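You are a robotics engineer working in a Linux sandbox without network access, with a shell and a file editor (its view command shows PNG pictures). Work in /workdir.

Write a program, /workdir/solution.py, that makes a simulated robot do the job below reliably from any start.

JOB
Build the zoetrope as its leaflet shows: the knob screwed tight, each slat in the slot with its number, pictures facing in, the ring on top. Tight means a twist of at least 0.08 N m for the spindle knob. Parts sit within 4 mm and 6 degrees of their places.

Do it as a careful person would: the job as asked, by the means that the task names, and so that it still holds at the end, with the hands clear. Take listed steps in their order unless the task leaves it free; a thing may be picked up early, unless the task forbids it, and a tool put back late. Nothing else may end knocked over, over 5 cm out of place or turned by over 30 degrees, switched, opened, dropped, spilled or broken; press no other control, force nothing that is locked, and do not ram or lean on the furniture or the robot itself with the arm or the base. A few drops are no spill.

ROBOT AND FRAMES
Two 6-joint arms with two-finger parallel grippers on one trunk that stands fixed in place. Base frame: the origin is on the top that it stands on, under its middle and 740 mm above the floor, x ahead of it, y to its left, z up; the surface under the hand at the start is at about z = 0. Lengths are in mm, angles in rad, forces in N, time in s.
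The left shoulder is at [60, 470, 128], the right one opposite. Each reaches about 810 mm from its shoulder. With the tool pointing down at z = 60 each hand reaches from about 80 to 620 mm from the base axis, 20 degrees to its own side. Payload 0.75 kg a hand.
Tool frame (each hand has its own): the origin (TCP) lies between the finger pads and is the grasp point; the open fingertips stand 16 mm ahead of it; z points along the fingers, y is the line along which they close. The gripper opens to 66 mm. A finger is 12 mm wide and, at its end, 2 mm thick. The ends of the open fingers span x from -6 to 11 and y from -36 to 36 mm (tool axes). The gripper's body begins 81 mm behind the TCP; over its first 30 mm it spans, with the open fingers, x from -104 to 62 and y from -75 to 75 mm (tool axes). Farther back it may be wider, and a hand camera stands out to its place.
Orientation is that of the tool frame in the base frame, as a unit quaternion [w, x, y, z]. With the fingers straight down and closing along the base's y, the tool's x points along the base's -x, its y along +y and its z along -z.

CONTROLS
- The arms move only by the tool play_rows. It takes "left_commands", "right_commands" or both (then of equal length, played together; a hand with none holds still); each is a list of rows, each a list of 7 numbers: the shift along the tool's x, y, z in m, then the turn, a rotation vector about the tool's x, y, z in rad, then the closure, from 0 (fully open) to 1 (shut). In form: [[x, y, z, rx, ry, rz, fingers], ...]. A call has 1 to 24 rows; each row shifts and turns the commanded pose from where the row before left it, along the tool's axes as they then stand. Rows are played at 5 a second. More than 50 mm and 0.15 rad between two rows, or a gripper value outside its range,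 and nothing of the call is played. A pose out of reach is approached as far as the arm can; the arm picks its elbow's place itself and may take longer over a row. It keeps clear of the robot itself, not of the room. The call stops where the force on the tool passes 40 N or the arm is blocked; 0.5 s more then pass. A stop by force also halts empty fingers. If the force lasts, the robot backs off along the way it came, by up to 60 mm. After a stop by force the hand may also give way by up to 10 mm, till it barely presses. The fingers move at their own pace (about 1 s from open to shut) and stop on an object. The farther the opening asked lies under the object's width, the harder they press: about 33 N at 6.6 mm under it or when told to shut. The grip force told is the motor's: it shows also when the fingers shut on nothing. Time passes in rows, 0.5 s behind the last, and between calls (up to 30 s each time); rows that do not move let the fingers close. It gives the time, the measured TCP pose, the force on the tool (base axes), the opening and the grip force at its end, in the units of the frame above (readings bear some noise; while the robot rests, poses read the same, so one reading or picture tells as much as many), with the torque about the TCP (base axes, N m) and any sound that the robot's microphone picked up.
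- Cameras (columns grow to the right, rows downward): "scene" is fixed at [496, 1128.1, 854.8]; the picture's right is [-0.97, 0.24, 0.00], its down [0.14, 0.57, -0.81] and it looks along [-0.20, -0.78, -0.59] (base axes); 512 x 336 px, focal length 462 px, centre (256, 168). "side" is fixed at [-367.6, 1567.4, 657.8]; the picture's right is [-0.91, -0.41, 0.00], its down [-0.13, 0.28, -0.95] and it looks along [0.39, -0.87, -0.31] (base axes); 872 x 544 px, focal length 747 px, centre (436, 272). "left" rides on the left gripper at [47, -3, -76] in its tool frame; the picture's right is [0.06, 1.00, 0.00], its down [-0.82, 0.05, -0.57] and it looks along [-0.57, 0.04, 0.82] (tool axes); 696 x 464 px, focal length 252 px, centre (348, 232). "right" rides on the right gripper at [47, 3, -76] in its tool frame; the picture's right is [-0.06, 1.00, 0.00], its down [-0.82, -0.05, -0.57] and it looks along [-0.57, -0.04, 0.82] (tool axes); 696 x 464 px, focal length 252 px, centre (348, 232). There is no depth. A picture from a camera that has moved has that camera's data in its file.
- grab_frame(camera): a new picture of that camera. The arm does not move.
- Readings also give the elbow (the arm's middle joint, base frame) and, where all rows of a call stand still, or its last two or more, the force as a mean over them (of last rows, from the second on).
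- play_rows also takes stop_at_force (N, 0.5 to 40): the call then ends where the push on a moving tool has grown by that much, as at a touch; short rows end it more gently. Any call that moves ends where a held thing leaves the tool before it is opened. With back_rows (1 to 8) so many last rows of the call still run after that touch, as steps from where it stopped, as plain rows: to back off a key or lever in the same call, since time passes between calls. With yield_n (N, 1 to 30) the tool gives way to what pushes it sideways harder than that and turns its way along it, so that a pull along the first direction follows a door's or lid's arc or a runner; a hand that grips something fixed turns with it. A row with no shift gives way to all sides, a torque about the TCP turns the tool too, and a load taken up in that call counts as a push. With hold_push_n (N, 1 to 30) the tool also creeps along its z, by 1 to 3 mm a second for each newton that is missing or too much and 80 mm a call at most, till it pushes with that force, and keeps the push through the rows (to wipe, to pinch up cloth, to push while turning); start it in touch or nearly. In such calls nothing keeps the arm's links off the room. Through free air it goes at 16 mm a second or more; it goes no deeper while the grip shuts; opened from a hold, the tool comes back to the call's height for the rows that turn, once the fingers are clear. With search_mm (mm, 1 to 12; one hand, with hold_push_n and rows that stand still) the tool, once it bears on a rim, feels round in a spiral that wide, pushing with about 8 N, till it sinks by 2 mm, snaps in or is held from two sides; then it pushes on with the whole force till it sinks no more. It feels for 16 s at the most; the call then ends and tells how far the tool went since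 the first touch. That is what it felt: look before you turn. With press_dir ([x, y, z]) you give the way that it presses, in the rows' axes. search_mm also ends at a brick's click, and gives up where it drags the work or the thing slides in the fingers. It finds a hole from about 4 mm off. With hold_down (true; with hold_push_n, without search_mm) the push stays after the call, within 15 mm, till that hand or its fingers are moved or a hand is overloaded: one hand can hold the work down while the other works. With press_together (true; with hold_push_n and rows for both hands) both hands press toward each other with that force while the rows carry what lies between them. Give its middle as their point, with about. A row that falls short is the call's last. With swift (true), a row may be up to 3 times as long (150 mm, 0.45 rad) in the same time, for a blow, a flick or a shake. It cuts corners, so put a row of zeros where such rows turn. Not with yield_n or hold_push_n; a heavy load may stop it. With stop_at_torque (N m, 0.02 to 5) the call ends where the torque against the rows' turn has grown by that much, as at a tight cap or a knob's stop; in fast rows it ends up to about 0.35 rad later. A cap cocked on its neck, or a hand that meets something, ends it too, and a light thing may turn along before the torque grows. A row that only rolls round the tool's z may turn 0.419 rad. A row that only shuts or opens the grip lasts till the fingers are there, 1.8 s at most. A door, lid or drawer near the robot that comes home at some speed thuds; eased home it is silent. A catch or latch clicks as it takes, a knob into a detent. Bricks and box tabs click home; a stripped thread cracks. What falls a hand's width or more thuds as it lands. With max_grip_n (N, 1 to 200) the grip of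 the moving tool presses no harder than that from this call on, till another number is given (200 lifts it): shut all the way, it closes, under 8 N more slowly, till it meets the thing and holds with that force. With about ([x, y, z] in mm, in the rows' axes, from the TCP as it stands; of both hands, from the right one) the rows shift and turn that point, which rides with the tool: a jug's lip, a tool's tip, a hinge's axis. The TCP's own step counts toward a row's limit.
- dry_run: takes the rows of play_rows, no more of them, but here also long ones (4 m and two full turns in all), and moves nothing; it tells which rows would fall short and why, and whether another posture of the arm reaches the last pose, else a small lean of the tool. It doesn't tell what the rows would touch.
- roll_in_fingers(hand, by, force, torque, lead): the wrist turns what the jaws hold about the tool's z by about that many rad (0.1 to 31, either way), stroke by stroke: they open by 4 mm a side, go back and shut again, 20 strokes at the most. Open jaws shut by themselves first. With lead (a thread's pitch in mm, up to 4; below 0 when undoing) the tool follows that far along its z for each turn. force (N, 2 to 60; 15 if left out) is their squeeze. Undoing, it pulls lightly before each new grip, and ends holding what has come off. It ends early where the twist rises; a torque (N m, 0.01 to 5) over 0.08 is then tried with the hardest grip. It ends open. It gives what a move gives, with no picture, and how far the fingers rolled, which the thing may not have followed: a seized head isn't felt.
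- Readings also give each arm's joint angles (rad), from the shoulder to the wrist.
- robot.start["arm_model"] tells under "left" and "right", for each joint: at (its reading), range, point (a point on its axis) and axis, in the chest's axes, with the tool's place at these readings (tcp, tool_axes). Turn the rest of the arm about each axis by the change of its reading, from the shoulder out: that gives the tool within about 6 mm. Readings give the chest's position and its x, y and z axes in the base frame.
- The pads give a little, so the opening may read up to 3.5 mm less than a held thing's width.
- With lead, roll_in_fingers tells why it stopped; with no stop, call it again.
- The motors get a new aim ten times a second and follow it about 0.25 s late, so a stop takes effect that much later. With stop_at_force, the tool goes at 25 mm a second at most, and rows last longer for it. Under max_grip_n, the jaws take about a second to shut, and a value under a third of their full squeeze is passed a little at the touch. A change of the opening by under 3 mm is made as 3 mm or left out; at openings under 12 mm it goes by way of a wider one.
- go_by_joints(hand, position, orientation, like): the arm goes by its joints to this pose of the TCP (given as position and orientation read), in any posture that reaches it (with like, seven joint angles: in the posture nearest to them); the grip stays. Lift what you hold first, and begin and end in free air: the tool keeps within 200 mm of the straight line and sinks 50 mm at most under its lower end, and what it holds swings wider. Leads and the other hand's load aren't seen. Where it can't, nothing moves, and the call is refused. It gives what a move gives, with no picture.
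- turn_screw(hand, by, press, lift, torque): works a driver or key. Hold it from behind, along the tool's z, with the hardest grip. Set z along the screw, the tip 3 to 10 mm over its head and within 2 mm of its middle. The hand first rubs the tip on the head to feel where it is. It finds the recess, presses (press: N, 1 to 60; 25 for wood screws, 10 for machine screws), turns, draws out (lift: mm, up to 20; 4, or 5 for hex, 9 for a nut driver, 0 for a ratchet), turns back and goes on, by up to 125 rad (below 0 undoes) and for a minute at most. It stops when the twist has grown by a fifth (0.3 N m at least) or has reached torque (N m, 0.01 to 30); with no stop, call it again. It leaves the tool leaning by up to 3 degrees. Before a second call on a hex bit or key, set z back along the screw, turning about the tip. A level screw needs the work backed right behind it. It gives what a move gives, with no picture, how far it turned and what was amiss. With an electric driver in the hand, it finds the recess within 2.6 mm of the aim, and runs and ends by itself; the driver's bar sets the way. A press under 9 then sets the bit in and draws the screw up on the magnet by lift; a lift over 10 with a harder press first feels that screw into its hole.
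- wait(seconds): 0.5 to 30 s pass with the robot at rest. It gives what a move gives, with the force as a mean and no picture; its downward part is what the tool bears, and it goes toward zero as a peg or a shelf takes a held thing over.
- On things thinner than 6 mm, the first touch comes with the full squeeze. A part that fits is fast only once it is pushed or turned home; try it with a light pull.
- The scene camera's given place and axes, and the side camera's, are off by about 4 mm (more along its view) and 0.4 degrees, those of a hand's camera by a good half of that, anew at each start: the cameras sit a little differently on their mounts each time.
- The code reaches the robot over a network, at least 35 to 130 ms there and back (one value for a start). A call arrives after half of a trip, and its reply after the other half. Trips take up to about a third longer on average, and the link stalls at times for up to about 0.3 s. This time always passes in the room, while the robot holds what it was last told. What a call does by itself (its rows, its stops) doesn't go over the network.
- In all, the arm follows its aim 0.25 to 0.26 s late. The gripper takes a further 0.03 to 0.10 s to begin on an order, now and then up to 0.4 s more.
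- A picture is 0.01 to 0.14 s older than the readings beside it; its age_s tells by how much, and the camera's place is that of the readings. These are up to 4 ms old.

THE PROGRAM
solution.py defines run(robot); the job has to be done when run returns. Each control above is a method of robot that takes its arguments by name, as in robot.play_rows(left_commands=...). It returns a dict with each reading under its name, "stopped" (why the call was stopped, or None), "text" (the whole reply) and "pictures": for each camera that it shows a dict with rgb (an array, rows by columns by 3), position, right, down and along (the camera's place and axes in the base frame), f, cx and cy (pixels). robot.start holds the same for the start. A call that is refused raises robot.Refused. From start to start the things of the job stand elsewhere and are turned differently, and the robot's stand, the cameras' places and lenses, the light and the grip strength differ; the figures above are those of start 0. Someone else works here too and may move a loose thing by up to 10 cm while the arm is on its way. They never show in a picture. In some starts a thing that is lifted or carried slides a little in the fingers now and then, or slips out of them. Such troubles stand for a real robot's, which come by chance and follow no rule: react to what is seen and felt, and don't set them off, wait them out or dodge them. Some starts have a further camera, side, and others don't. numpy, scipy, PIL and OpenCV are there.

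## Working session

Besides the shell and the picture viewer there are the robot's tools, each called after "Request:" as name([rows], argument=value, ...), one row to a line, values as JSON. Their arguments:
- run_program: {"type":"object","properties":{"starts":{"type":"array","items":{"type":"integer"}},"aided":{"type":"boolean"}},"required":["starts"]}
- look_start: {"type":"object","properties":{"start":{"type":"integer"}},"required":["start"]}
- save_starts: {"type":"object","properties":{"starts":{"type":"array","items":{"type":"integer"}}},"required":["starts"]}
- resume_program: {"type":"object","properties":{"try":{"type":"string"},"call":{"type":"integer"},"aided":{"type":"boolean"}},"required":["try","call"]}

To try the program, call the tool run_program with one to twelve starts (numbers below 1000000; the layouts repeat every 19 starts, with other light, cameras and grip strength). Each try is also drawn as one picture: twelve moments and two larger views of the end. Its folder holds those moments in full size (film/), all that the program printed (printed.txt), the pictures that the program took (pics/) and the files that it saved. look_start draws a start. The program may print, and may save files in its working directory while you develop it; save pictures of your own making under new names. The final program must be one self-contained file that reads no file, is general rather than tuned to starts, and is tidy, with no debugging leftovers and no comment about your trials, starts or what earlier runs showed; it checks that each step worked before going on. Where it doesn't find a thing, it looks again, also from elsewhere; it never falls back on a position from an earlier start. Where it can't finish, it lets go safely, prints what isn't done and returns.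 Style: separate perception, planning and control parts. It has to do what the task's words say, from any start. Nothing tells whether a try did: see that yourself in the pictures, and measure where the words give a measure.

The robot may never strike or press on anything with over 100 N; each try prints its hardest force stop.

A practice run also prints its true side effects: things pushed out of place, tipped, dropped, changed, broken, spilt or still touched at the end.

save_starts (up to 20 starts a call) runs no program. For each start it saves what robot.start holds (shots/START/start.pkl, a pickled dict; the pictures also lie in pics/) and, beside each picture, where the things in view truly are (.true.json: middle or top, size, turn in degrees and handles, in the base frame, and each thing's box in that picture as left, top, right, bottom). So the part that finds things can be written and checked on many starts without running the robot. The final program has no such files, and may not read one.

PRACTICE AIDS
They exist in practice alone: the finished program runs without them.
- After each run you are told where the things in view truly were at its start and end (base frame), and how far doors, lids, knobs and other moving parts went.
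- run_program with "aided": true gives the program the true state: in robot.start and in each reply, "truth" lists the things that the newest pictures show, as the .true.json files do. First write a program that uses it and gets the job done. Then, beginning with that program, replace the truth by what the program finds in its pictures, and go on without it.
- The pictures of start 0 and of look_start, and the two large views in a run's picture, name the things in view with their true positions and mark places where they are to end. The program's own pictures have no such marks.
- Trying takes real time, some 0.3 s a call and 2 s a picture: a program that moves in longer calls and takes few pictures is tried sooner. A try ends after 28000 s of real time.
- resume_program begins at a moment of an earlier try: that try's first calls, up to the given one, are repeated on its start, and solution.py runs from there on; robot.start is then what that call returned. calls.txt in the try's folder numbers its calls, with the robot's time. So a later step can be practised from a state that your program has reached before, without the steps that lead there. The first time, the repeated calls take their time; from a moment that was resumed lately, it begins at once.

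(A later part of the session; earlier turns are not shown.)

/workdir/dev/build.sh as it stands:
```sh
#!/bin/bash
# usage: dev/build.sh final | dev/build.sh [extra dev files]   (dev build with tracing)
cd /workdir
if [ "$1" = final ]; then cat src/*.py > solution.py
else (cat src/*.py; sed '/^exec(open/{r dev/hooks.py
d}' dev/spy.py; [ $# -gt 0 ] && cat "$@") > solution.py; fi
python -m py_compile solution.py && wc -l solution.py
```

View /workdir/runs/039_start143/film.png

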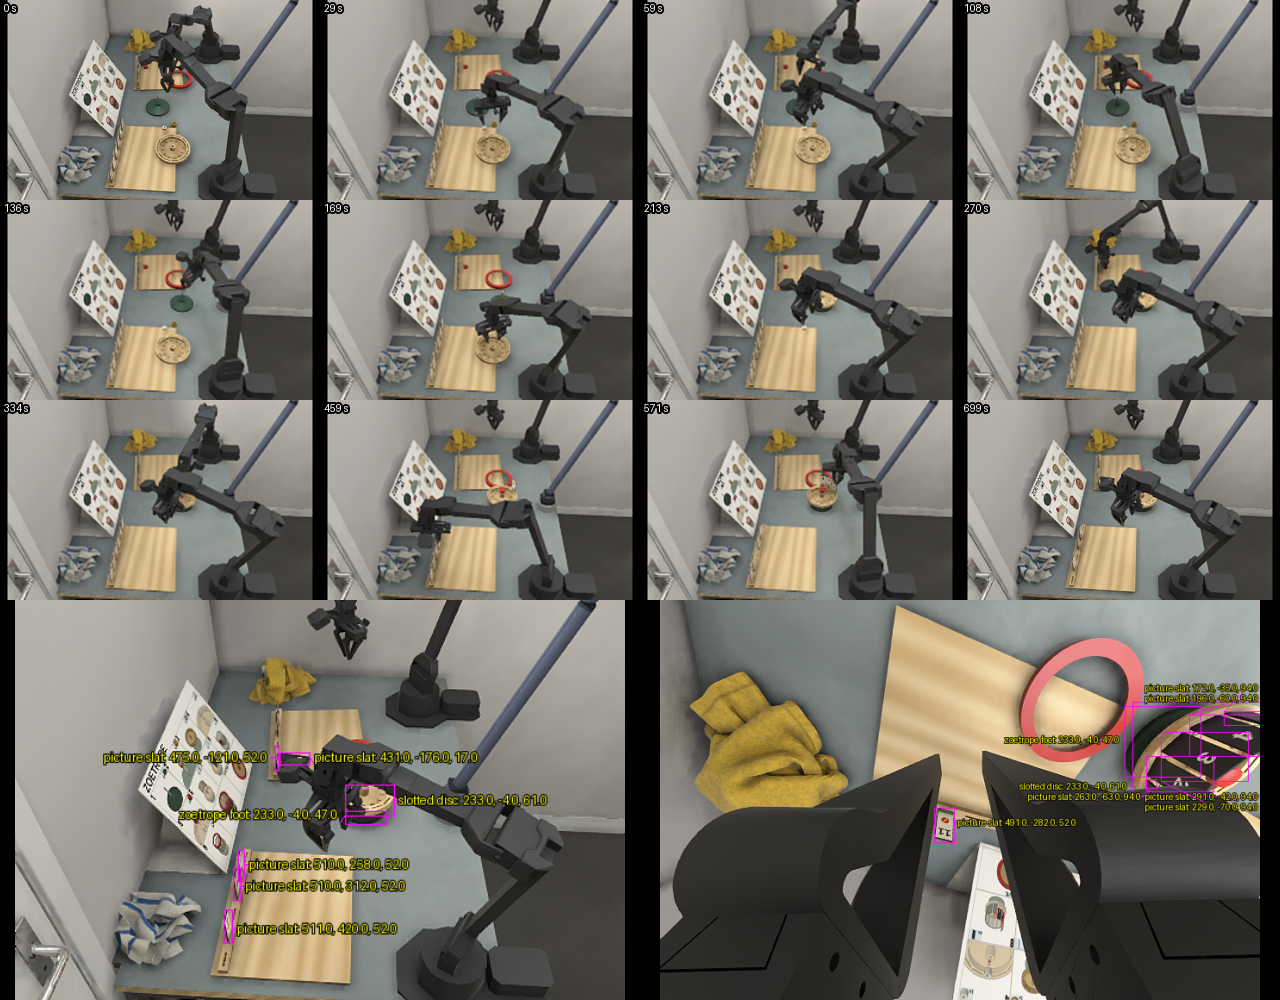

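View /workdir/runs/039_start144/film.png

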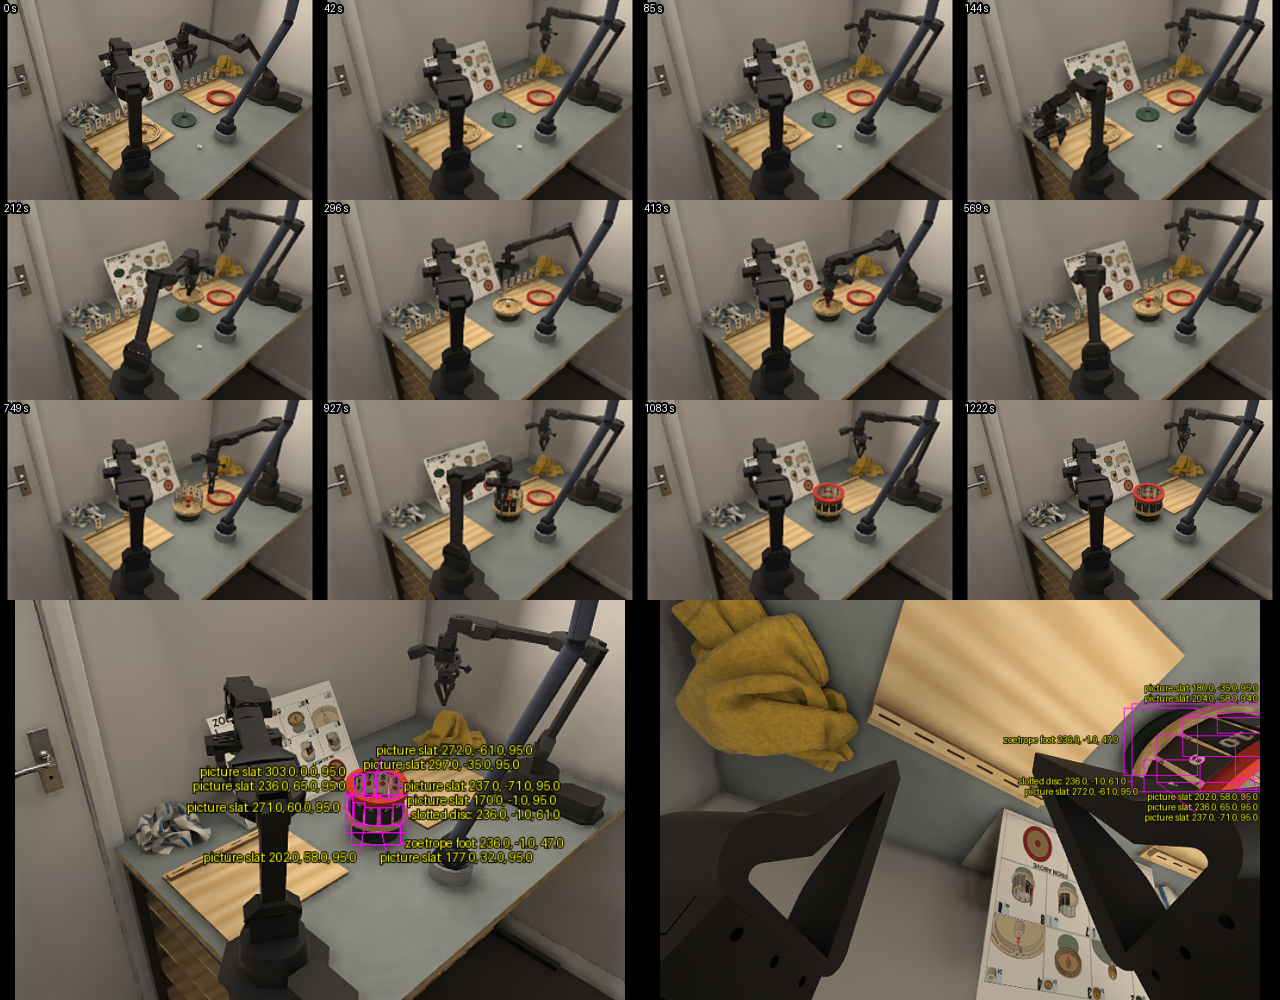

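```bash
cd /workdir; ls runs/039_start143 runs/039_start143/film; ls runs/039_start143/pics | tail -30; tail -70 runs/039_start143/calls.txt | cut -c1-200
```

```text
runs/039_start143:
calls.txt
film
film.png
pics
printed.txt
solution.py

runs/039_start143/film:
00_0s.png
01_29s.png
02_59s.png
03_108s.png
04_136s.png
05_169s.png
06_213s.png
07_270s.png
08_334s.png
09_459s.png
10_571s.png
11_699s.png
396_right.json
396_right.png
407_right.json
407_right.png
412_left.json
412_left.png
426_left.json
426_left.png
444_left.json
444_left.png
448_left.json
448_left.png
459_left.json
459_left.png
475_left.json
475_left.png
478_left.json
478_left.png
483_right.json
483_right.png
495_left.json
495_left.png
497_left.json
497_left.png
501_right.json
501_right.png
503_right.json
503_right.png
506_right.json
506_right.png
408 596.7 s play_rows
409 598.0 s play_rows
410 600.2 s play_rows
411 607.6 s play_rows
412 610.3 s play_rows
413 611.1 s play_rows
414 611.1 s grab_frame
415 612.6 s play_rows
416 613.4 s play_rows
417 614.1 s play_rows
418 614.9 s play_rows
419 615.7 s play_rows
420 616.5 s play_rows
421 617.2 s play_rows
422 618.6 s play_rows
423 619.7 s play_rows
424 620.5 s play_rows
425 623.1 s play_rows
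426 623.9 s play_rows
427 624.6 s play_rows
428 625.8 s play_rows
429 627.8 s play_rows
430 627.8 s grab_frame
431 629.7 s play_rows
432 631.7 s play_rows
433 631.8 s grab_frame
434 633.7 s play_rows
435 636.9 s play_rows
436 641.5 s play_rows
437 641.6 s grab_frame
438 642.8 s play_rows
439 643.5 s play_rows
440 644.3 s play_rows
441 645.3 s play_rows
442 646.2 s play_rows
443 647.2 s play_rows
444 648.0 s play_rows
445 649.0 s play_rows
446 650.9 s play_rows
447 655.6 s play_rows
448 658.0 s play_rows
449 658.0 s grab_frame
450 659.8 s play_rows
451 659.8 s grab_frame
452 662.0 s play_rows
453 664.8 s play_rows
454 667.4 s play_rows
455 667.4 s grab_frame
456 669.6 s play_rows
457 669.6 s grab_frame
458 671.6 s play_rows
459 675.2 s play_rows
460 675.2 s grab_frame
461 676.5 s play_rows
462 677.3 s play_rows
463 678.5 s play_rows
464 679.4 s play_rows
465 680.2 s play_rows
466 681.0 s play_rows
467 682.3 s play_rows
468 684.7 s play_rows
469 686.2 s play_rows
470 687.9 s play_rows
471 688.7 s play_rows
472 689.5 s play_rows
473 690.7 s play_rows
474 691.5 s play_rows
475 693.5 s play_rows
476 695.6 s play_rows
477 698.9 s play_rows
```

```bash
cd /workdir && cat dev/mont.py; ls runs/039_start143/pics | grep png | tr '\n' ' ' | tail -c 600; echo; ls runs/039_start144/pics | grep png | tr '\n' ' ' | tail -c 1200; echo; grep -n grab runs/039_start144/calls.txt | tail -60 | tr '\n' ';'; cat runs/039_start144/pics/$(ls runs/039_start144/pics | grep json | tail -1)
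```

```text
import sys
from PIL import Image, ImageDraw
def mont(files, out, cols=3, scale=1.0, rot=False, crop=None):
    ims=[]
    for f in files:
        im=Image.open(f).convert('RGB') if isinstance(f,str) else Image.fromarray(f)
        if crop: im=im.crop(crop)
        if rot: im=im.rotate(180)
        if scale!=1: im=im.resize((int(im.width*scale),int(im.height*scale)),Image.LANCZOS)
        if isinstance(f,str): ImageDraw.Draw(im).text((3,3),f.split('/')[-1],fill=(0,255,255))
        ims.append(im)
    w=max(i.width for i in ims);h=max(i.height for i in ims)
    M=Image.new('RGB',(w*min(cols,len(ims)),h*((len(ims)+cols-1)//cols)))
    for j,im in enumerate(ims): M.paste(im,((j%cols)*w,(j//cols)*h))
    M.save(out)
if __name__=='__main__':
    import argparse
    a=argparse.ArgumentParser();a.add_argument('files',nargs='+');a.add_argument('-c',type=int,default=3);a.add_argument('-s',type=float,default=1);a.add_argument('-r',action='store_true');a.add_argument('-o',default='/workdir/tmp/m.png');a.add_argument('-k')
    a=a.parse_args();mont(a.files,a.o,a.c,a.s,a.r,tuple(map(int,a.k.split(','))) if a.k else None)
png 136_left.png 140_left.png 151_left.png 153_right.png 172_left.png 174_left.png 178_right.png 180_right.png 182_right.png 187_left.png 198_left.png 210_left.png 215_right.png 230_right.png 251_right.png 263_right.png 272_right.png 278_right.png 289_right.png 297_right.png 306_right.png 323_right.png 328_right.png 337_right.png 351_right.png 356_left.png 366_left.png 380_left.png 384_right.png 396_right.png 407_right.png 412_left.png 426_left.png 444_left.png 448_left.png 459_left.png 475_left.png 478_left.png 483_right.png 495_left.png 497_left.png 501_right.png 503_right.png 506_right.png 
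11_right.png 623_right.png 627_left.png 637_left.png 644_left.png 655_left.png 659_right.png 668_left.png 669_right.png 678_right.png 682_right.png 684_right.png 686_right.png 687_right.png 689_right.png 691_right.png 693_right.png 697_left.png 700_left.png 702_left.png 704_left.png 706_left.png 708_left.png 711_left.png 713_left.png 715_left.png 717_left.png 719_left.png 721_left.png 723_left.png 725_left.png 727_left.png 729_left.png 732_right.png 734_right.png 736_right.png 738_right.png 740_right.png 742_right.png 744_right.png 746_right.png 748_right.png 750_right.png 753_right.png 755_right.png 758_left.png 760_left.png 762_left.png 764_left.png 766_left.png 768_left.png 770_left.png 772_left.png 774_left.png 776_left.png 778_left.png 780_left.png 783_right.png 785_right.png 787_right.png 789_right.png 791_right.png 793_right.png 796_right.png 798_right.png 800_right.png 802_right.png 805_left.png 807_left.png 809_left.png 811_left.png 813_left.png 815_left.png 817_left.png 819_left.png 821_left.png 823_left.png 825_left.png 827_left.png 830_right.png 832_right.png 834_right.png 837_right.png 839_right.png 841_right.png 843_right.png 845_right.png 847_right.png 849_right.png 
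668:668 1045.8 s grab_frame;670:670 1048.2 s grab_frame;672:672 1050.5 s grab_frame;674:674 1053.4 s grab_frame;677:677 1059.0 s grab_frame;679:679 1061.1 s grab_frame;681:681 1063.0 s grab_frame;683:683 1065.1 s grab_frame;685:685 1067.7 s grab_frame;687:687 1070.0 s grab_frame;689:689 1072.2 s grab_frame;691:691 1074.3 s grab_frame;693:693 1079.9 s grab_frame;695:695 1082.8 s grab_frame;697:697 1085.5 s grab_frame;699:699 1088.3 s grab_frame;702:702 1093.4 s grab_frame;704:704 1095.4 s grab_frame;706:706 1098.1 s grab_frame;708:708 1100.4 s grab_frame;710:710 1102.8 s grab_frame;712:712 1104.8 s grab_frame;714:714 1109.2 s grab_frame;716:716 1112.0 s grab_frame;718:718 1115.3 s grab_frame;720:720 1117.6 s grab_frame;722:722 1119.8 s grab_frame;724:724 1122.9 s grab_frame;727:727 1128.2 s grab_frame;729:729 1130.4 s grab_frame;731:731 1133.1 s grab_frame;733:733 1135.4 s grab_frame;735:735 1137.6 s grab_frame;737:737 1139.8 s grab_frame;739:739 1145.2 s grab_frame;741:741 1148.2 s grab_frame;743:743 1150.8 s grab_frame;745:745 1153.7 s grab_frame;748:748 1158.9 s grab_frame;750:750 1161.0 s grab_frame;752:752 1163.6 s grab_frame;754:754 1166.0 s grab_frame;756:756 1168.2 s grab_frame;758:758 1170.3 s grab_frame;760:760 1174.6 s grab_frame;762:762 1177.5 s grab_frame;764:764 1180.8 s grab_frame;766:766 1183.0 s grab_frame;768:768 1185.3 s grab_frame;770:770 1188.2 s grab_frame;773:773 1193.5 s grab_frame;775:775 1195.6 s grab_frame;777:777 1198.2 s grab_frame;779:779 1200.5 s grab_frame;781:781 1202.8 s grab_frame;783:783 1204.8 s grab_frame;785:785 1210.3 s grab_frame;787:787 1213.3 s grab_frame;789:789 1216.1 s grab_frame;791:791 1218.9 s grab_frame;{"position": [304.2, -159.7, 369.1], "right": [-0.6851, 0.7266, -0.0519], "down": [0.5179, 0.5359, 0.6667], "along": [0.5123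, 0.4299, -0.7435], "f": 251.5, "cx": 348.0, "cy": 232.0, "age_s": 0.038}
```

```bash
cd /workdir && P=runs/039_start143/pics; python dev/mont.py $P/444_left.png $P/448_left.png $P/459_left.png $P/475_left.png $P/478_left.png $P/483_right.png $P/495_left.png $P/497_left.png $P/501_right.png $P/503_right.png $P/506_right.png -c 3 -s 0.7 -o tmp/a.png; P=runs/039_start144/pics; python dev/mont.py $P/668_left.png $P/669_right.png $P/678_right.png $P/682_right.png $P/684_right.png $P/686_right.png $P/687_right.png $P/689_right.png $P/691_right.png $P/693_right.png $P/697_left.png $P/700_left.png -c 3 -s 0.7 -o tmp/b.png; grep -c grab runs/039_start143/calls.txt; ls runs/039_start143/pics | grep -c png; grep grab runs/039_start143/calls.txt | tail -14;  grep grab runs/039_start144/calls.txt | tail -75 | head -20
```

```text
80
84
365 535.7 s grab_frame
369 546.6 s grab_frame
383 567.2 s grab_frame
400 584.5 s grab_frame
404 592.9 s grab_frame
414 611.1 s grab_frame
430 627.8 s grab_frame
433 631.8 s grab_frame
437 641.6 s grab_frame
449 658.0 s grab_frame
451 659.8 s grab_frame
455 667.4 s grab_frame
457 669.6 s grab_frame
460 675.2 s grab_frame
635 998.3 s grab_frame
637 1001.2 s grab_frame
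639 1005.3 s grab_frame
643 1013.8 s grab_frame
646 1018.8 s grab_frame
648 1020.1 s grab_frame
650 1022.2 s grab_frame
652 1023.9 s grab_frame
654 1026.0 s grab_frame
656 1028.7 s grab_frame
658 1030.9 s grab_frame
660 1033.2 s grab_frame
662 1035.3 s grab_frame
664 1039.6 s grab_frame
666 1042.5 s grab_frame
668 1045.8 s grab_frame
670 1048.2 s grab_frame
672 1050.5 s grab_frame
674 1053.4 s grab_frame
677 1059.0 s grab_frame
```

View /workdir/tmp/a.png

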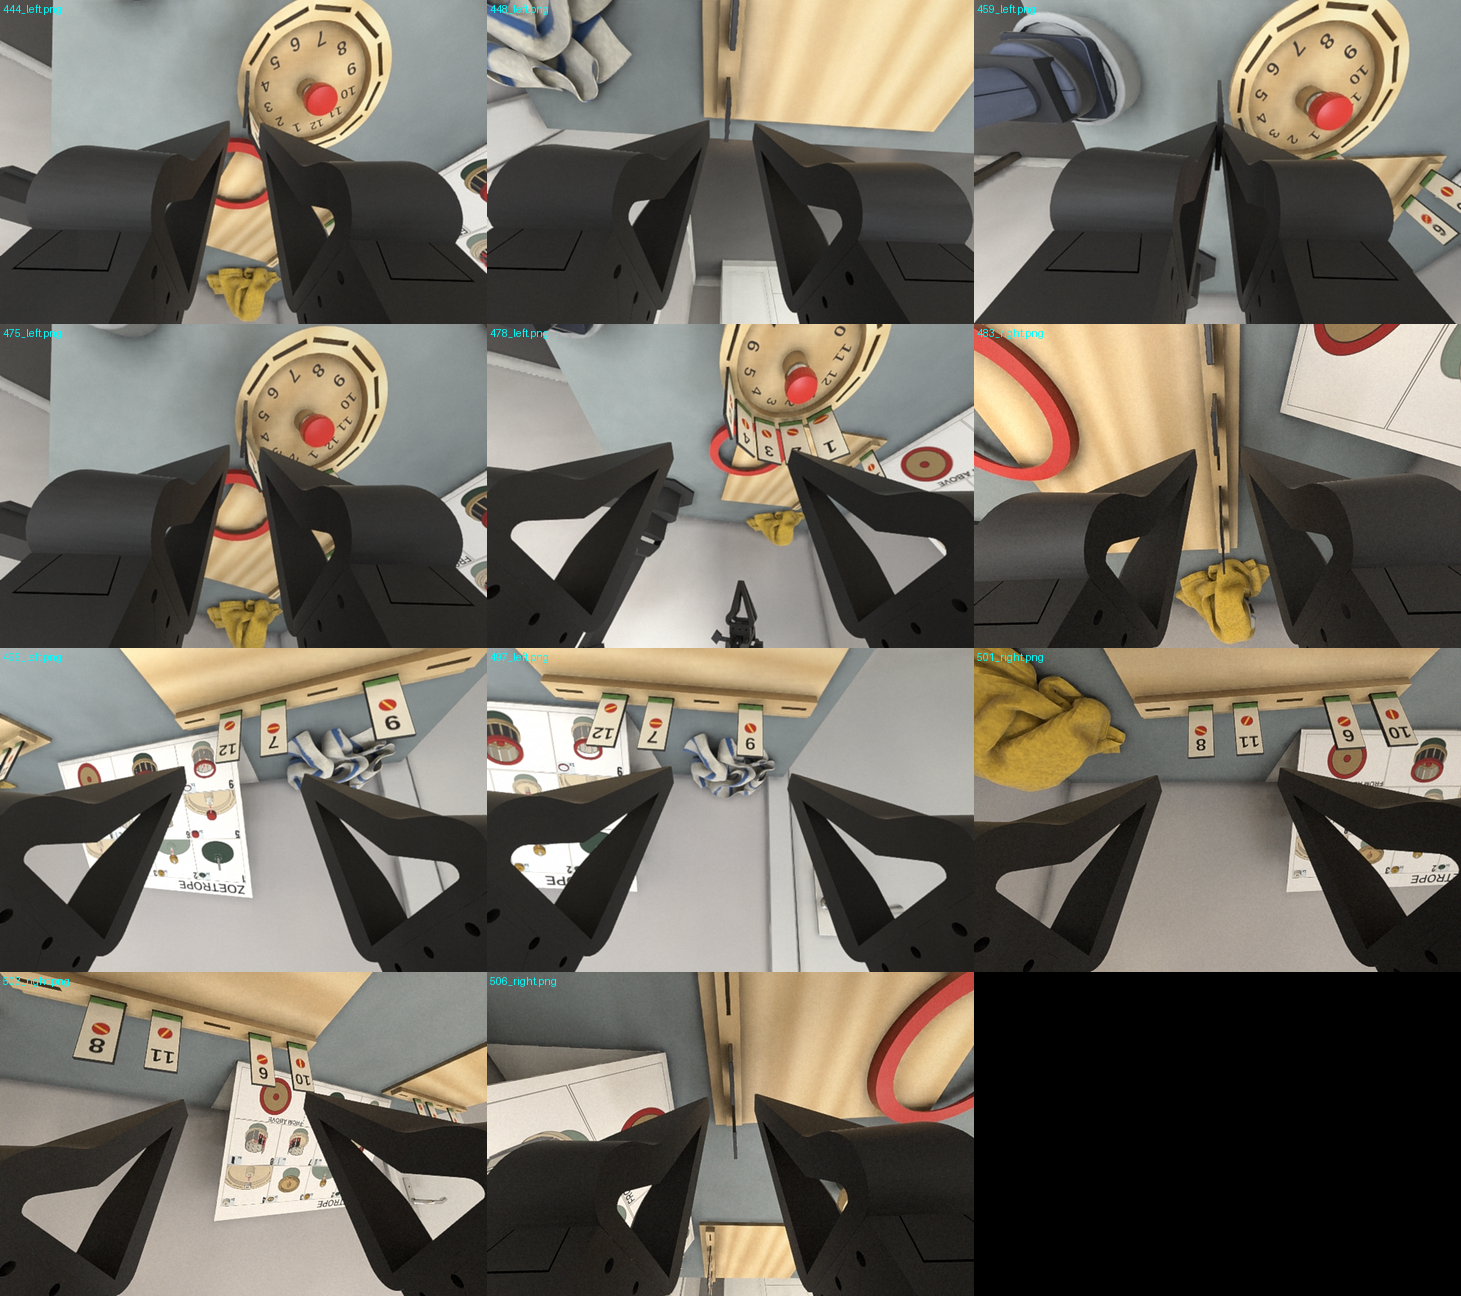

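View /workdir/tmp/b.png

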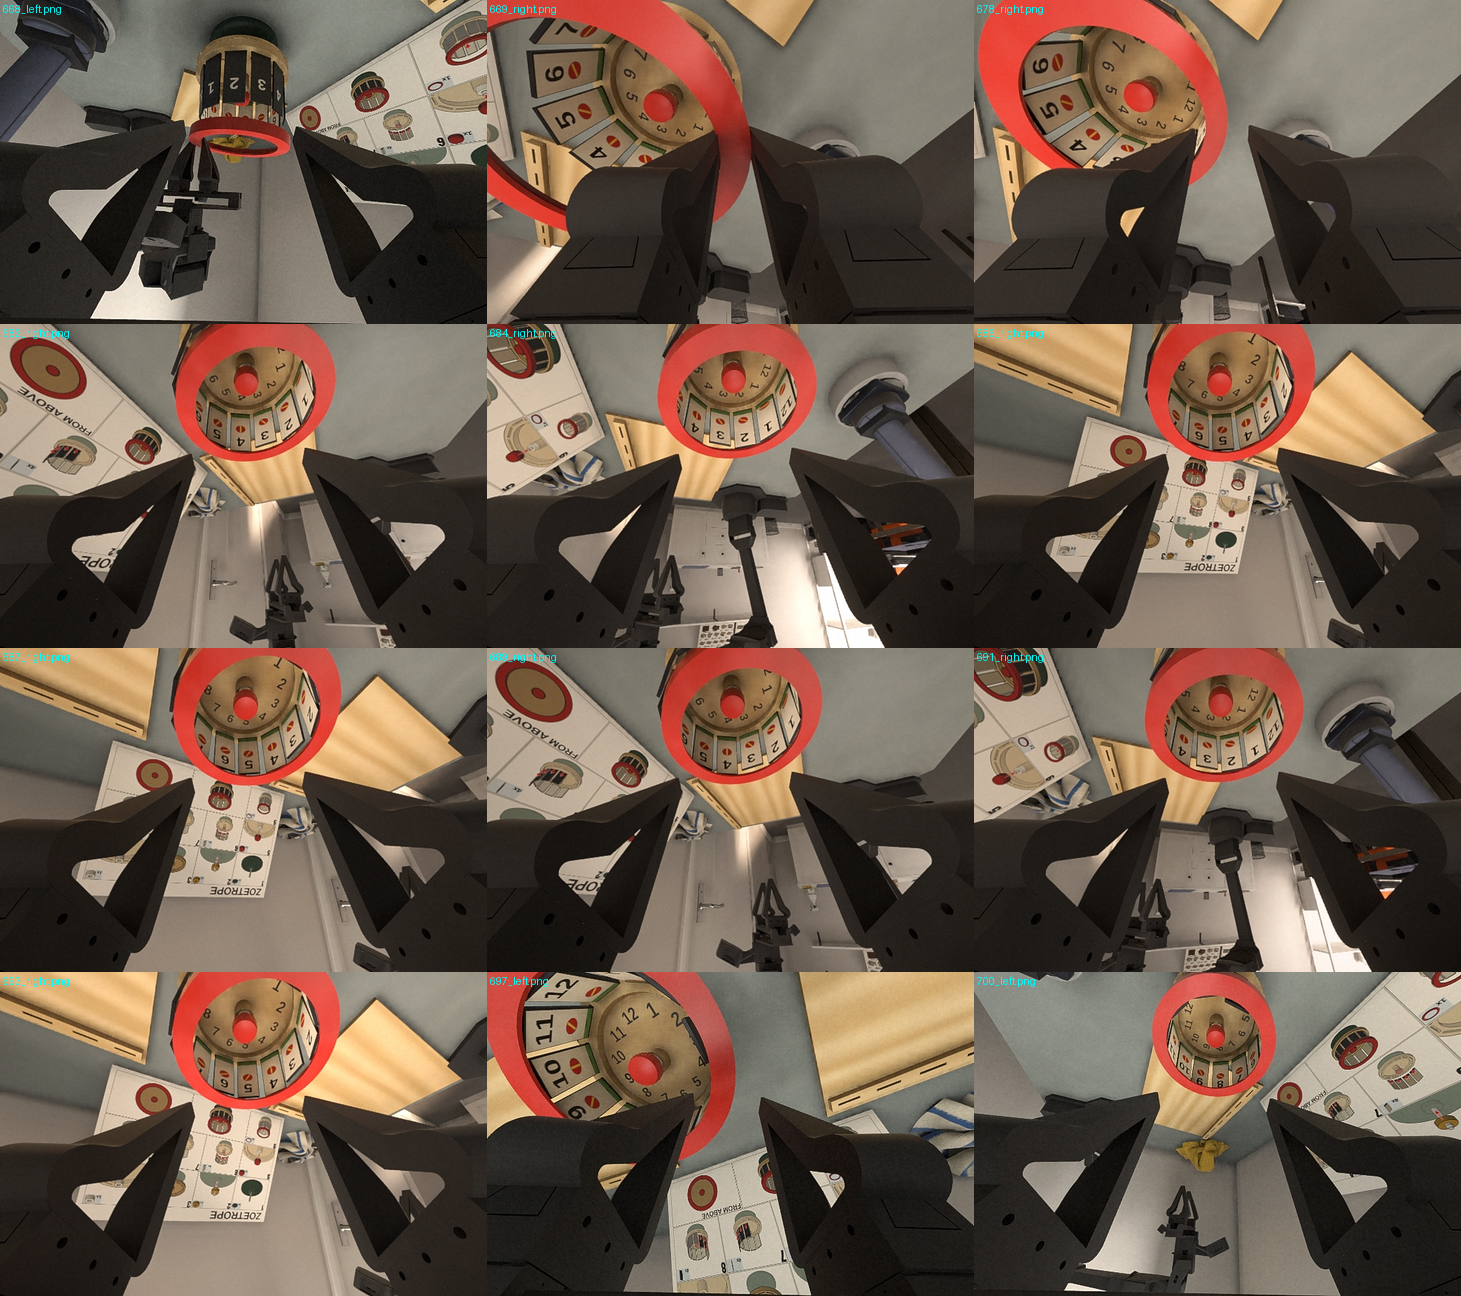

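```bash
cd /workdir && cp solution.py tmp/final_039.py && dev/build.sh
```

```text
2880 solution.py
```

Request:
run_program(starts=[143,144], aided=true)

```text
start 143: the program ran to its end; ended at 875 s after 616 calls; force stops 1, the hardest at 40 N; side effects: none; picture: runs/040_start143/film.png
truly, at the start (base frame, mm): zoetrope foot middle [356.0, 34.0, 47.0], turned -95.0 degrees; brass bearing middle [268.0, 149.0, 6.0], turned -151.0 degrees; slotted disc middle [271.0, 302.0, 22.0], turned 101.0 degrees; white spacer middle [314.0, 183.0, 15.0], turned -47.0 degrees; picture slat middle [486.0, -228.0, 52.0], turned -84.0 degrees; picture slat middle [511.0, 366.0, 52.0], turned -90.0 degrees; picture slat middle [502.0, -389.0, 52.0], turned -84.0 degrees; picture slat middle [511.0, 204.0, 52.0], turned -90.0 degrees; picture slat middle [511.0, 474.0, 52.0], turned -90.0 degrees; picture slat middle [480.0, -174.0, 52.0], turned -84.0 degrees; picture slat middle [511.0, 312.0, 52.0], turned -90.0 degrees; picture slat middle [496.0, -335.0, 52.0], turned -84.0 degrees; picture slat middle [511.0, 420.0, 52.0], turned -90.0 degrees; picture slat middle [475.0, -120.0, 52.0], turned -84.0 degrees; picture slat middle [491.0, -281.0, 52.0], turned -84.0 degrees; picture slat middle [511.0, 258.0, 52.0], turned -90.0 degrees
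truly, at the end (base frame, mm): zoetrope foot middle [222.0, -6.0, 47.0], turned -88.0 degrees; brass bearing middle [222.0, -6.0, 42.0], turned -121.0 degrees; slotted disc middle [222.0, -6.0, 61.0], turned -64.0 degrees; white spacer middle [222.0, -6.0, 80.0], turned 71.0 degrees; picture slat middle [291.0, -10.0, 94.0], turned -94.0 degrees; picture slat middle [278.0, -43.0, 94.0], turned -124.0 degrees; picture slat middle [253.0, -68.0, 94.0], turned -154.0 degrees; picture slat middle [217.0, -75.0, 94.0], turned 176.0 degrees; picture slat middle [183.0, -64.0, 94.0], turned 146.0 degrees; picture slat middle [162.0, -35.0, 94.0], turned 116.0 degrees; picture slat middle [466.0, 303.0, 18.0], turned -85.0 degrees; picture slat middle [497.0, -335.0, 52.0], turned -84.0 degrees; picture slat middle [506.0, 420.0, 52.0], turned -91.0 degrees; picture slat middle [475.0, -120.0, 52.0], turned -84.0 degrees; picture slat middle [491.0, -281.0, 52.0], turned -84.0 degrees; picture slat middle [505.0, 258.0, 51.0], turned -91.0 degrees
Stopped: the left hand cannot reach [155.  -4. 138.]. Not done: slat 7, slat 8, slat 9, slat 10, slat 11, slat 12, ring.

start 144: the program ran to its end; ended at 956 s after 604 calls; force stops 0; side effects: none; picture: runs/040_start144/film.png
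truly, at the start (base frame, mm): zoetrope foot middle [215.0, 48.0, 47.0], turned -97.0 degrees; brass bearing middle [313.0, 499.0, 15.0], turned 102.0 degrees; slotted disc middle [261.0, 269.0, 22.0], turned -90.0 degrees; white spacer middle [27.0, 148.0, 6.0], turned -9.0 degrees; picture slat middle [388.0, -255.0, 52.0], turned -94.0 degrees; picture slat middle [411.0, 366.0, 52.0], turned -90.0 degrees; picture slat middle [377.0, -416.0, 52.0], turned -94.0 degrees; picture slat middle [411.0, 204.0, 52.0], turned -90.0 degrees; picture slat middle [411.0, 474.0, 52.0], turned -90.0 degrees; picture slat middle [391.0, -201.0, 52.0], turned -94.0 degrees; picture slat middle [411.0, 312.0, 52.0], turned -90.0 degrees; picture slat middle [380.0, -363.0, 52.0], turned -94.0 degrees; picture slat middle [411.0, 420.0, 52.0], turned -90.0 degrees; picture slat middle [395.0, -147.0, 52.0], turned -94.0 degrees; picture slat middle [384.0, -309.0, 52.0], turned -94.0 degrees; picture slat middle [411.0, 258.0, 52.0], turned -90.0 degrees
truly, at the end (base frame, mm): zoetrope foot middle [236.0, 1.0, 47.0], turned -102.0 degrees; brass bearing middle [236.0, 1.0, 42.0], turned 78.0 degrees; slotted disc middle [236.0, 1.0, 61.0], turned 89.0 degrees; white spacer middle [236.0, 1.0, 80.0], turned -91.0 degrees; picture slat middle [180.0, 36.0, 95.0], turned 59.0 degrees; picture slat middle [204.0, 61.0, 95.0], turned 29.0 degrees; picture slat middle [238.0, 69.0, 95.0], turned -1.0 degrees; picture slat middle [272.0, 59.0, 95.0], turned -31.0 degrees; picture slat middle [295.0, 33.0, 95.0], turned -61.0 degrees; picture slat middle [303.0, 0.0, 95.0], turned -91.0 degrees; picture slat middle [295.0, -34.0, 95.0], turned -121.0 degrees; picture slat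 middle [269.0, -58.0, 95.0], turned -151.0 degrees; picture slat middle [235.0, -65.0, 95.0], turned 179.0 degrees; picture slat middle [202.0, -55.0, 95.0], turned 149.0 degrees; picture slat middle [177.0, -31.0, 95.0], turned 119.0 degrees; picture slat middle [169.0, 3.0, 95.0], turned 89.0 degrees
The zoetrope is built.
```

```bash
cd /workdir && awk '/KEPT 4/{f=1} f' runs/040_start143/out.txt | cut -c1-260
```

```text
 393   564  KEPT 4
 393   564  insert_slat 4
 393   564   bring_slot_round 4
 393   564   pick 4
 393   564    choose_grip 4 -> (L,[ 0.   3.5 84. ]^180.0>-90,25.00) tool [512.6 215.3  93.4]^0.1>92
 397   575    refit v74 4 -> True fit(0.83,44) d[-0.2 -0.2 -0.7 -1.2 -2.1  0. ] est [511.3 209.8  51.9] ^0.3>1 true [511.0, 204.0, 52.0] ^0>-90.0
 404   582    close_on L -> True gap 1.9 off [ 0.2  0.2  0.  -4.3  2.7 -1.4]
 409   595   check_load L -> v75 fit(0.83,44) d[-0.2 -0.2 -0.7 -1.2 -2.1  0. ] slid [-0.1 -0.  -0.2 -1.2  0.   1.1]est [134.3  -7.9 117.1] ^0.5>-178 true [133.0, -10.0, 118.0] ^1>92.0
 409   595   confirm_base L v75
 409   595    sight v75 disc -> True fit(0.99,328) d[-0.1 -0.1 -0.1 -0.1  0.3 -0.1] m2 est [223.8  -2.9  61.7] ^0.0>-58 true [222.0, -6.0, 61.0] ^0>-148.0
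 417   602   lower 12.9 went 9.3 [-68.4  -0.2  59.4] gap 1.9
 418   604   lower 12.2 went 7.1 [-68.5   0.5  52.4] gap 1.9
 420   607   swing_round L 0.49 -> None
 421   608   lower 4.0 went 1.8 [-60.9 -31.2  53.3] gap 1.9
 424   611  check_seat 4
 425   611   sight v76 disc -> True fit(1.00,296) d[ 0.1 -0.1 -1.7 -0.4  0.5  0. ] m1 est [223.3  -2.4  61.7] ^0.1>-32 true [222.0, -6.0, 61.0] ^0>-123.0
 425   611   fit_at_seat v76 4 -> fit(0.94,50) fit(0.94,50) d[ 0.1 -0.   0.5  0.3  0.1 -0.7] est [163.3 -34.3  94.9] ^0.2>-152 true [161.0, -37.0, 94.0] ^0>117.0
 425   611  KEPT 5
 425   611  insert_slat 5
 425   611   bring_slot_round 5
 425   611   pick 5
 425   611    choose_grip 5 -> (L,[ 0.   3.5 84. ]^180.0>-90,25.00) tool [508.7 485.5  93.4]^0.2>91
 429   620    refit v77 5 -> True fit(0.55,29) d[-0.1  0.1 -0.3 -5.2 -0.8  0. ] est [503.5 481.3  52. ] ^0.3>1 true [505.0, 475.0, 52.0] ^2>-91.0
 436   626    close_on L -> True gap 1.9 off [-0.3 -0.7 -0.2  0.4 -0.8  2.5]
 441   640   check_load L -> v78 fit(0.55,29) d[-0.1  0.1 -0.3 -5.2 -0.8  0. ] slid [-0.1  0.1 -0.4 -0.4  0.1  1.1]est [134.1   3.3 114. ] ^0.4>178 true [132.0, 1.0, 114.0] ^0>87.0
 441   640   confirm_base L v78
 441   640    sight v78 disc -> True fit(0.98,314) d[-0.1  0.1  0.1 -0.4 -0.1 -0.2] m2 est [223.2  -2.4  61.6] ^0.0>-32 true [222.0, -6.0, 61.0] ^0>-123.0
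 445   644   lower 12.6 went 12.1 [-68.1   3.   56.2] gap 1.9
 446   646   lower 9.1 went 6.5 [-68.    2.9  49.8] gap 1.9
 448   649   swing_round L 0.56 -> None
 449   650   lower 4.0 went 0.5 [-59.3 -34.7  50. ] gap 1.9
 452   654  check_seat 5
 453   654   sight v79 disc -> True fit(1.00,277) d[ 0.1 -0.1 -0.7  0.3  0.3  0. ] m0 est [223.5  -2.2  61.6] ^0.1>-1 true [222.0, -6.0, 61.0] ^0>-91.0
 453   654   fit_at_seat v79 5 -> fit(0.94,50) fit(0.94,50) d[ 0.3 -0.3  0.5  0.5  0.1 -0.5] est [164.3 -35.9  95. ] ^0.6>-150 true [162.0, -39.0, 94.0] ^0>119.0
 453   654  KEPT 6
 453   654  insert_slat 6
 453   654   bring_slot_round 6
 453   654   pick 6
 453   654    choose_grip 6 -> (R,[ 0.  -3.5 84. ]^180.0>90,25.00) tool [ 485.8 -173.5   94.2]^0.5>-84
 457   664    refit v80 6 -> True fit(0.96,51) d[-0.   0.7 -0.1 -1.8  1.3 -0.2] est [ 484.5 -168.7   52.5] ^0.3>6 true [481.0, -174.0, 52.0] ^0>-84.0
 464   670    close_on R -> True gap 1.9 off [ 0.1  0.1 -0.2 -0.8 -0.7  1.6]
 469   685   check_load R -> v81 fit(0.96,51) d[-0.   0.7 -0.1 -1.8  1.3 -0.2] slid [-0.1  0.1  0.1 -0.5  0.2  0.6]est [136.9  -0.3 117.7] ^0.3>179 true [136.0, -3.0, 117.0] ^0>89.0
 469   685   confirm_base R v81
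 469   685    sight v81 disc -> True fit(0.97,226) d[-0.   0.1  0.   0.2  0.1 -0.1] m2 est [223.6  -2.1  61.6] ^0.1>-1 true [222.0, -6.0, 61.0] ^0>-91.0
 478   692   settle failed 8 [-0.2 -0.1 -0.   0.6 -2.4 -2.4]
 479   694   lower 11.5 went 5.0 [-68.1  -3.3  62.2] gap 1.9
 482   696   check_load R -> v82 fit(0.97,226) d[-0.   0.1  0.   0.2  0.1 -0.1] slid [-0.   0.1  0.1 -0.4  0.1  0.8]est [133.1  -1.6 117.5] ^0.1>180 true [132.0, -4.0, 117.0] ^0>90.0
 482   696   confirm_base R v82
 482   696    sight v82 disc -> True fit(0.99,234) d[-0.   0.2  2.   0.  -0.2 -0. ] m1 est [223.7  -2.3  61.6] ^0.2>1 true [222.0, -6.0, 61.0] ^0>-89.0
 487   701   lower 13.6 went 7.2 [-66.3  -1.8  62.3] gap 1.9
 492   711   check_slat_face R -> None fit(0.87,48) d[-0.2  0.1 -0.  -0.2  0.4  2.1] est [157.1  -4.6 199.3] ^0.6>-179 true [156.0, -8.0, 197.0] ^1>91.0
 496   719   check_load R -> v84 fit(0.87,48) d[-0.2  0.1 -0.  -0.2  0.4  2.1] slid [-0.   0.   0.   0.3  0.   2.7]est [136.9  -5.4 116. ] ^0.0>-179 true [136.0, -8.0, 116.0] ^0>91.0
 496   719   confirm_base R v84
 496   719    sight v84 disc -> True fit(0.97,219) d[ 0.  -0.1 -0.1 -0.1 -0.2 -0. ] m0 est [223.6  -2.5  61.6] ^0.2>1 true [222.0, -6.0, 61.0] ^0>-89.0
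 505   727   lower 13.4 went 11.6 [-68.8  -1.9  57.6] gap 1.9
 506   728   lower 10.4 went 7.3 [-68.9  -3.   50.4] gap 1.9
 508   731   swing_round R 0.50 -> None
 509   732   lower 4.0 went 0.2 [-59.4 -33.9  50.4] gap 1.9
 512   736  check_seat 6
 513   736   sight v85 disc -> True fit(0.99,186) d[ 0.1 -0.2  1.1 -0.2 -0.1  0.1] m0 est [223.4  -2.6  61.7] ^0.2>30 true [222.0, -6.0, 61.0] ^0>-60.0
 513   736   fit_at_seat v85 6 -> fit(0.98,52) fit(0.98,52) d[ 0.8 -0.8  0.8 -0.5  0.2 -0.4] est [163.4 -37.4  95. ] ^1.3>-149 true [162.0, -40.0, 95.0] ^2>120.0
 513   736  KEPT 7
 513   736  insert_slat 7
 513   736   bring_slot_round 7
 513   736   pick 7
 513   736    choose_grip 7 -> (L,[ 0.   3.5 84. ]^180.0>-90,25.00) tool [511.  323.4  93.4]^0.1>91
 517   747    refit v86 7 -> True fit(0.70,44) d[ 0.2  1.  -0.4  2.1 -3.5 -0. ] est [513.8 316.1  51.8] ^1.1>0 true [502.0, 308.0, 54.0] ^8>-91.0
 526   755    settle failed 8 [ 0.  -0.4  0.2  2.2  4.3  6.7]
 527   756    STOPPED stopped in row 4 (left hand): the force on the tool passed its limit at 40 N (the readings are from after the stop); the commanded pose is now the mea
 530   760    close_on L -> False gap 24.6 off [-0.2 -1.7  0.4  2.1  4.9 63.9]
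 530   760    find 7
 530   760     read_racks 
 541   777     read_racks  -> None [(7, [502.0, 320.0]), (8, [500.0, -331.0]), (9, [499.0, 427.0]), (10, [477.0, -115.0]), (11, [495.0, -277.0]), (12, [502.0, 265.0])]
 541   777    choose_grip 7 -> (L,[ 0.  -3.5 84. ]^180.0>90,25.00) tool [500.7 316.2  94.4]^0.7>-90
 545   785    refit v91 7 -> True fit(0.60,32) d[ 0.5 -1.8  0.   4.3 -5.1  0.4] est [504.1 314.1  53.3] ^2.5>-0 true [503.0, 312.0, 52.0] ^0>-91.0
 549   789    close_on L -> True gap 1.9 off [-0.  -0.3 -0.1 -0.2 -0.6 -1.4]
 554   803   check_load L -> v92 fit(0.60,32) d[ 0.5 -1.8  0.   4.3 -5.1  0.4] slid [ 0.   0.  -0.2  4.5  0.   3.4]est [136.8  -7.2 112.2] ^0.3>-179 true [135.0, -10.0, 114.0] ^1>90.0
 554   803   confirm_base L v92
 554   803    sight v92 disc -> True fit(0.92,167) d[-0.2  0.1  0.  -0.1 -0.6 -0.2] m1 est [223.4  -2.7  61.6] ^0.1>30 true [222.0, -6.0, 61.0] ^0>-60.0
 563   811   lower 14.9 went 12.1 [-68.3   0.4  58.2] gap 1.9
 564   812   lower 11.1 went 7.1 [-68.2   1.3  51. ] gap 1.9
 565   813   TROUBLE swing_round the left hand cannot reach [156.  -7. 137.]
 565   813  EXC Trouble('the left hand cannot reach [156.  -7. 137.]') [('mount', 2867), ('mount', 2684), ('insert_slat', 2570), ('swing_round', 2500), ('joints_for', 1554)]
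 566   815  insert_slat 7
 566   815   bring_slot_round 7
 566   815   pick 7
 569   817   check_load L -> v93 fit(0.92,167) d[-0.2  0.1  0.  -0.1 -0.6 -0.2] slid [ 0.2 -0.  -0.2  3.9 -0.   5.8]est [135.8  -3.6 118. ] ^0.8>-180 true [134.0, -7.0, 120.0] ^0>90.0
 569   817   confirm_base L v93
 569   817    sight v93 disc -> True fit(0.93,194) d[-0.1 -0.1 -1.7 -0.6 -0.3 -0. ] m1 est [222.8  -3.   61.6] ^0.2>28 true [221.0, -6.0, 61.0] ^0>-62.0
 576   824   lower 13.3 went 8.3 [-68.5   2.6  60.3] gap 1.9
 577   825   lower 13.3 went 9.4 [-68.2   4.4  50.8] gap 1.9
 578   826   TROUBLE swing_round the left hand cannot reach [155.  -5. 141.]
 578   826  EXC Trouble('the left hand cannot reach [155.  -5. 141.]') [('mount', 2867), ('mount', 2684), ('insert_slat', 2570), ('swing_round', 2500), ('joints_for', 1554)]
 579   828  insert_slat 7
 579   828   bring_slot_round 7
 579   828   pick 7
 582   830   check_load L -> v94 fit(0.93,194) d[-0.1 -0.1 -1.7 -0.6 -0.3 -0. ] slid [ 0.1 -0.  -0.2  3.9 -0.   5.9]est [135.2  -1.4 121.7] ^0.7>178 true [134.0, -5.0, 124.0] ^0>88.0
 582   830   confirm_base L v94
 582   830    sight v94 disc -> True fit(0.93,199) d[ 0.  -0.  -0.5 -0.1  0.1  0. ] m0 est [222.7  -2.9  61.6] ^0.2>28 true [221.0, -6.0, 61.0] ^0>-62.0
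 592   839   lower 15.5 went 12.9 [-68.1   3.4  57.8] gap 1.9
 593   840   lower 10.9 went 7.7 [-68.2   3.5  50. ] gap 1.9
 594   841   TROUBLE swing_round the left hand cannot reach [154.  -4. 138.]
 594   841  EXC Trouble('the left hand cannot reach [154.  -4. 138.]') [('mount', 2867), ('mount', 2684), ('insert_slat', 2570), ('swing_round', 2500), ('joints_for', 1554)]
 595   843  insert_slat 7
 595   843   bring_slot_round 7
 595   843   pick 7
 598   845   check_load L -> v95 fit(0.93,199) d[ 0.  -0.  -0.5 -0.1  0.1  0. ] slid [ 0.1 -0.  -0.4  3.9  0.1  5.8]est [135.1   0.6 115.1] ^0.2>178 true [134.0, -3.0, 117.0] ^1>87.0
 598   845   confirm_base L v95
 598   845    sight v95 disc -> True fit(0.97,198) d[-0.   0.1 -1.1  0.1 -0.  -0.1] m0 est [222.9  -2.9  61.6] ^0.1>27 true [221.0, -6.0, 61.0] ^0>-64.0
 601   849   lower 14.2 went 14.5 [-68.1   5.   55.1] gap 1.9
 602   850   lower 8.1 went 6.0 [-67.9   5.1  49.1] gap 1.9
 603   851   TROUBLE swing_round the left hand cannot reach [155.  -4. 138.]
 603   851  EXC Trouble('the left hand cannot reach [155.  -4. 138.]') [('mount', 2867), ('mount', 2684), ('insert_slat', 2570), ('swing_round', 2500), ('joints_for', 1554)]
 604   853  put_down L [505.9 314.4  10.9]^2.5>-0
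 612   867   lower 22.8 went 11.5 [286.4 314.1  18. ] gap 1.9
 616   874  KEPT end
 616   874  END ['foot', 'bearing', 'disc', 'spacer', 'knob', 1, 2, 3, 4, 5, 6] cpu 75
```

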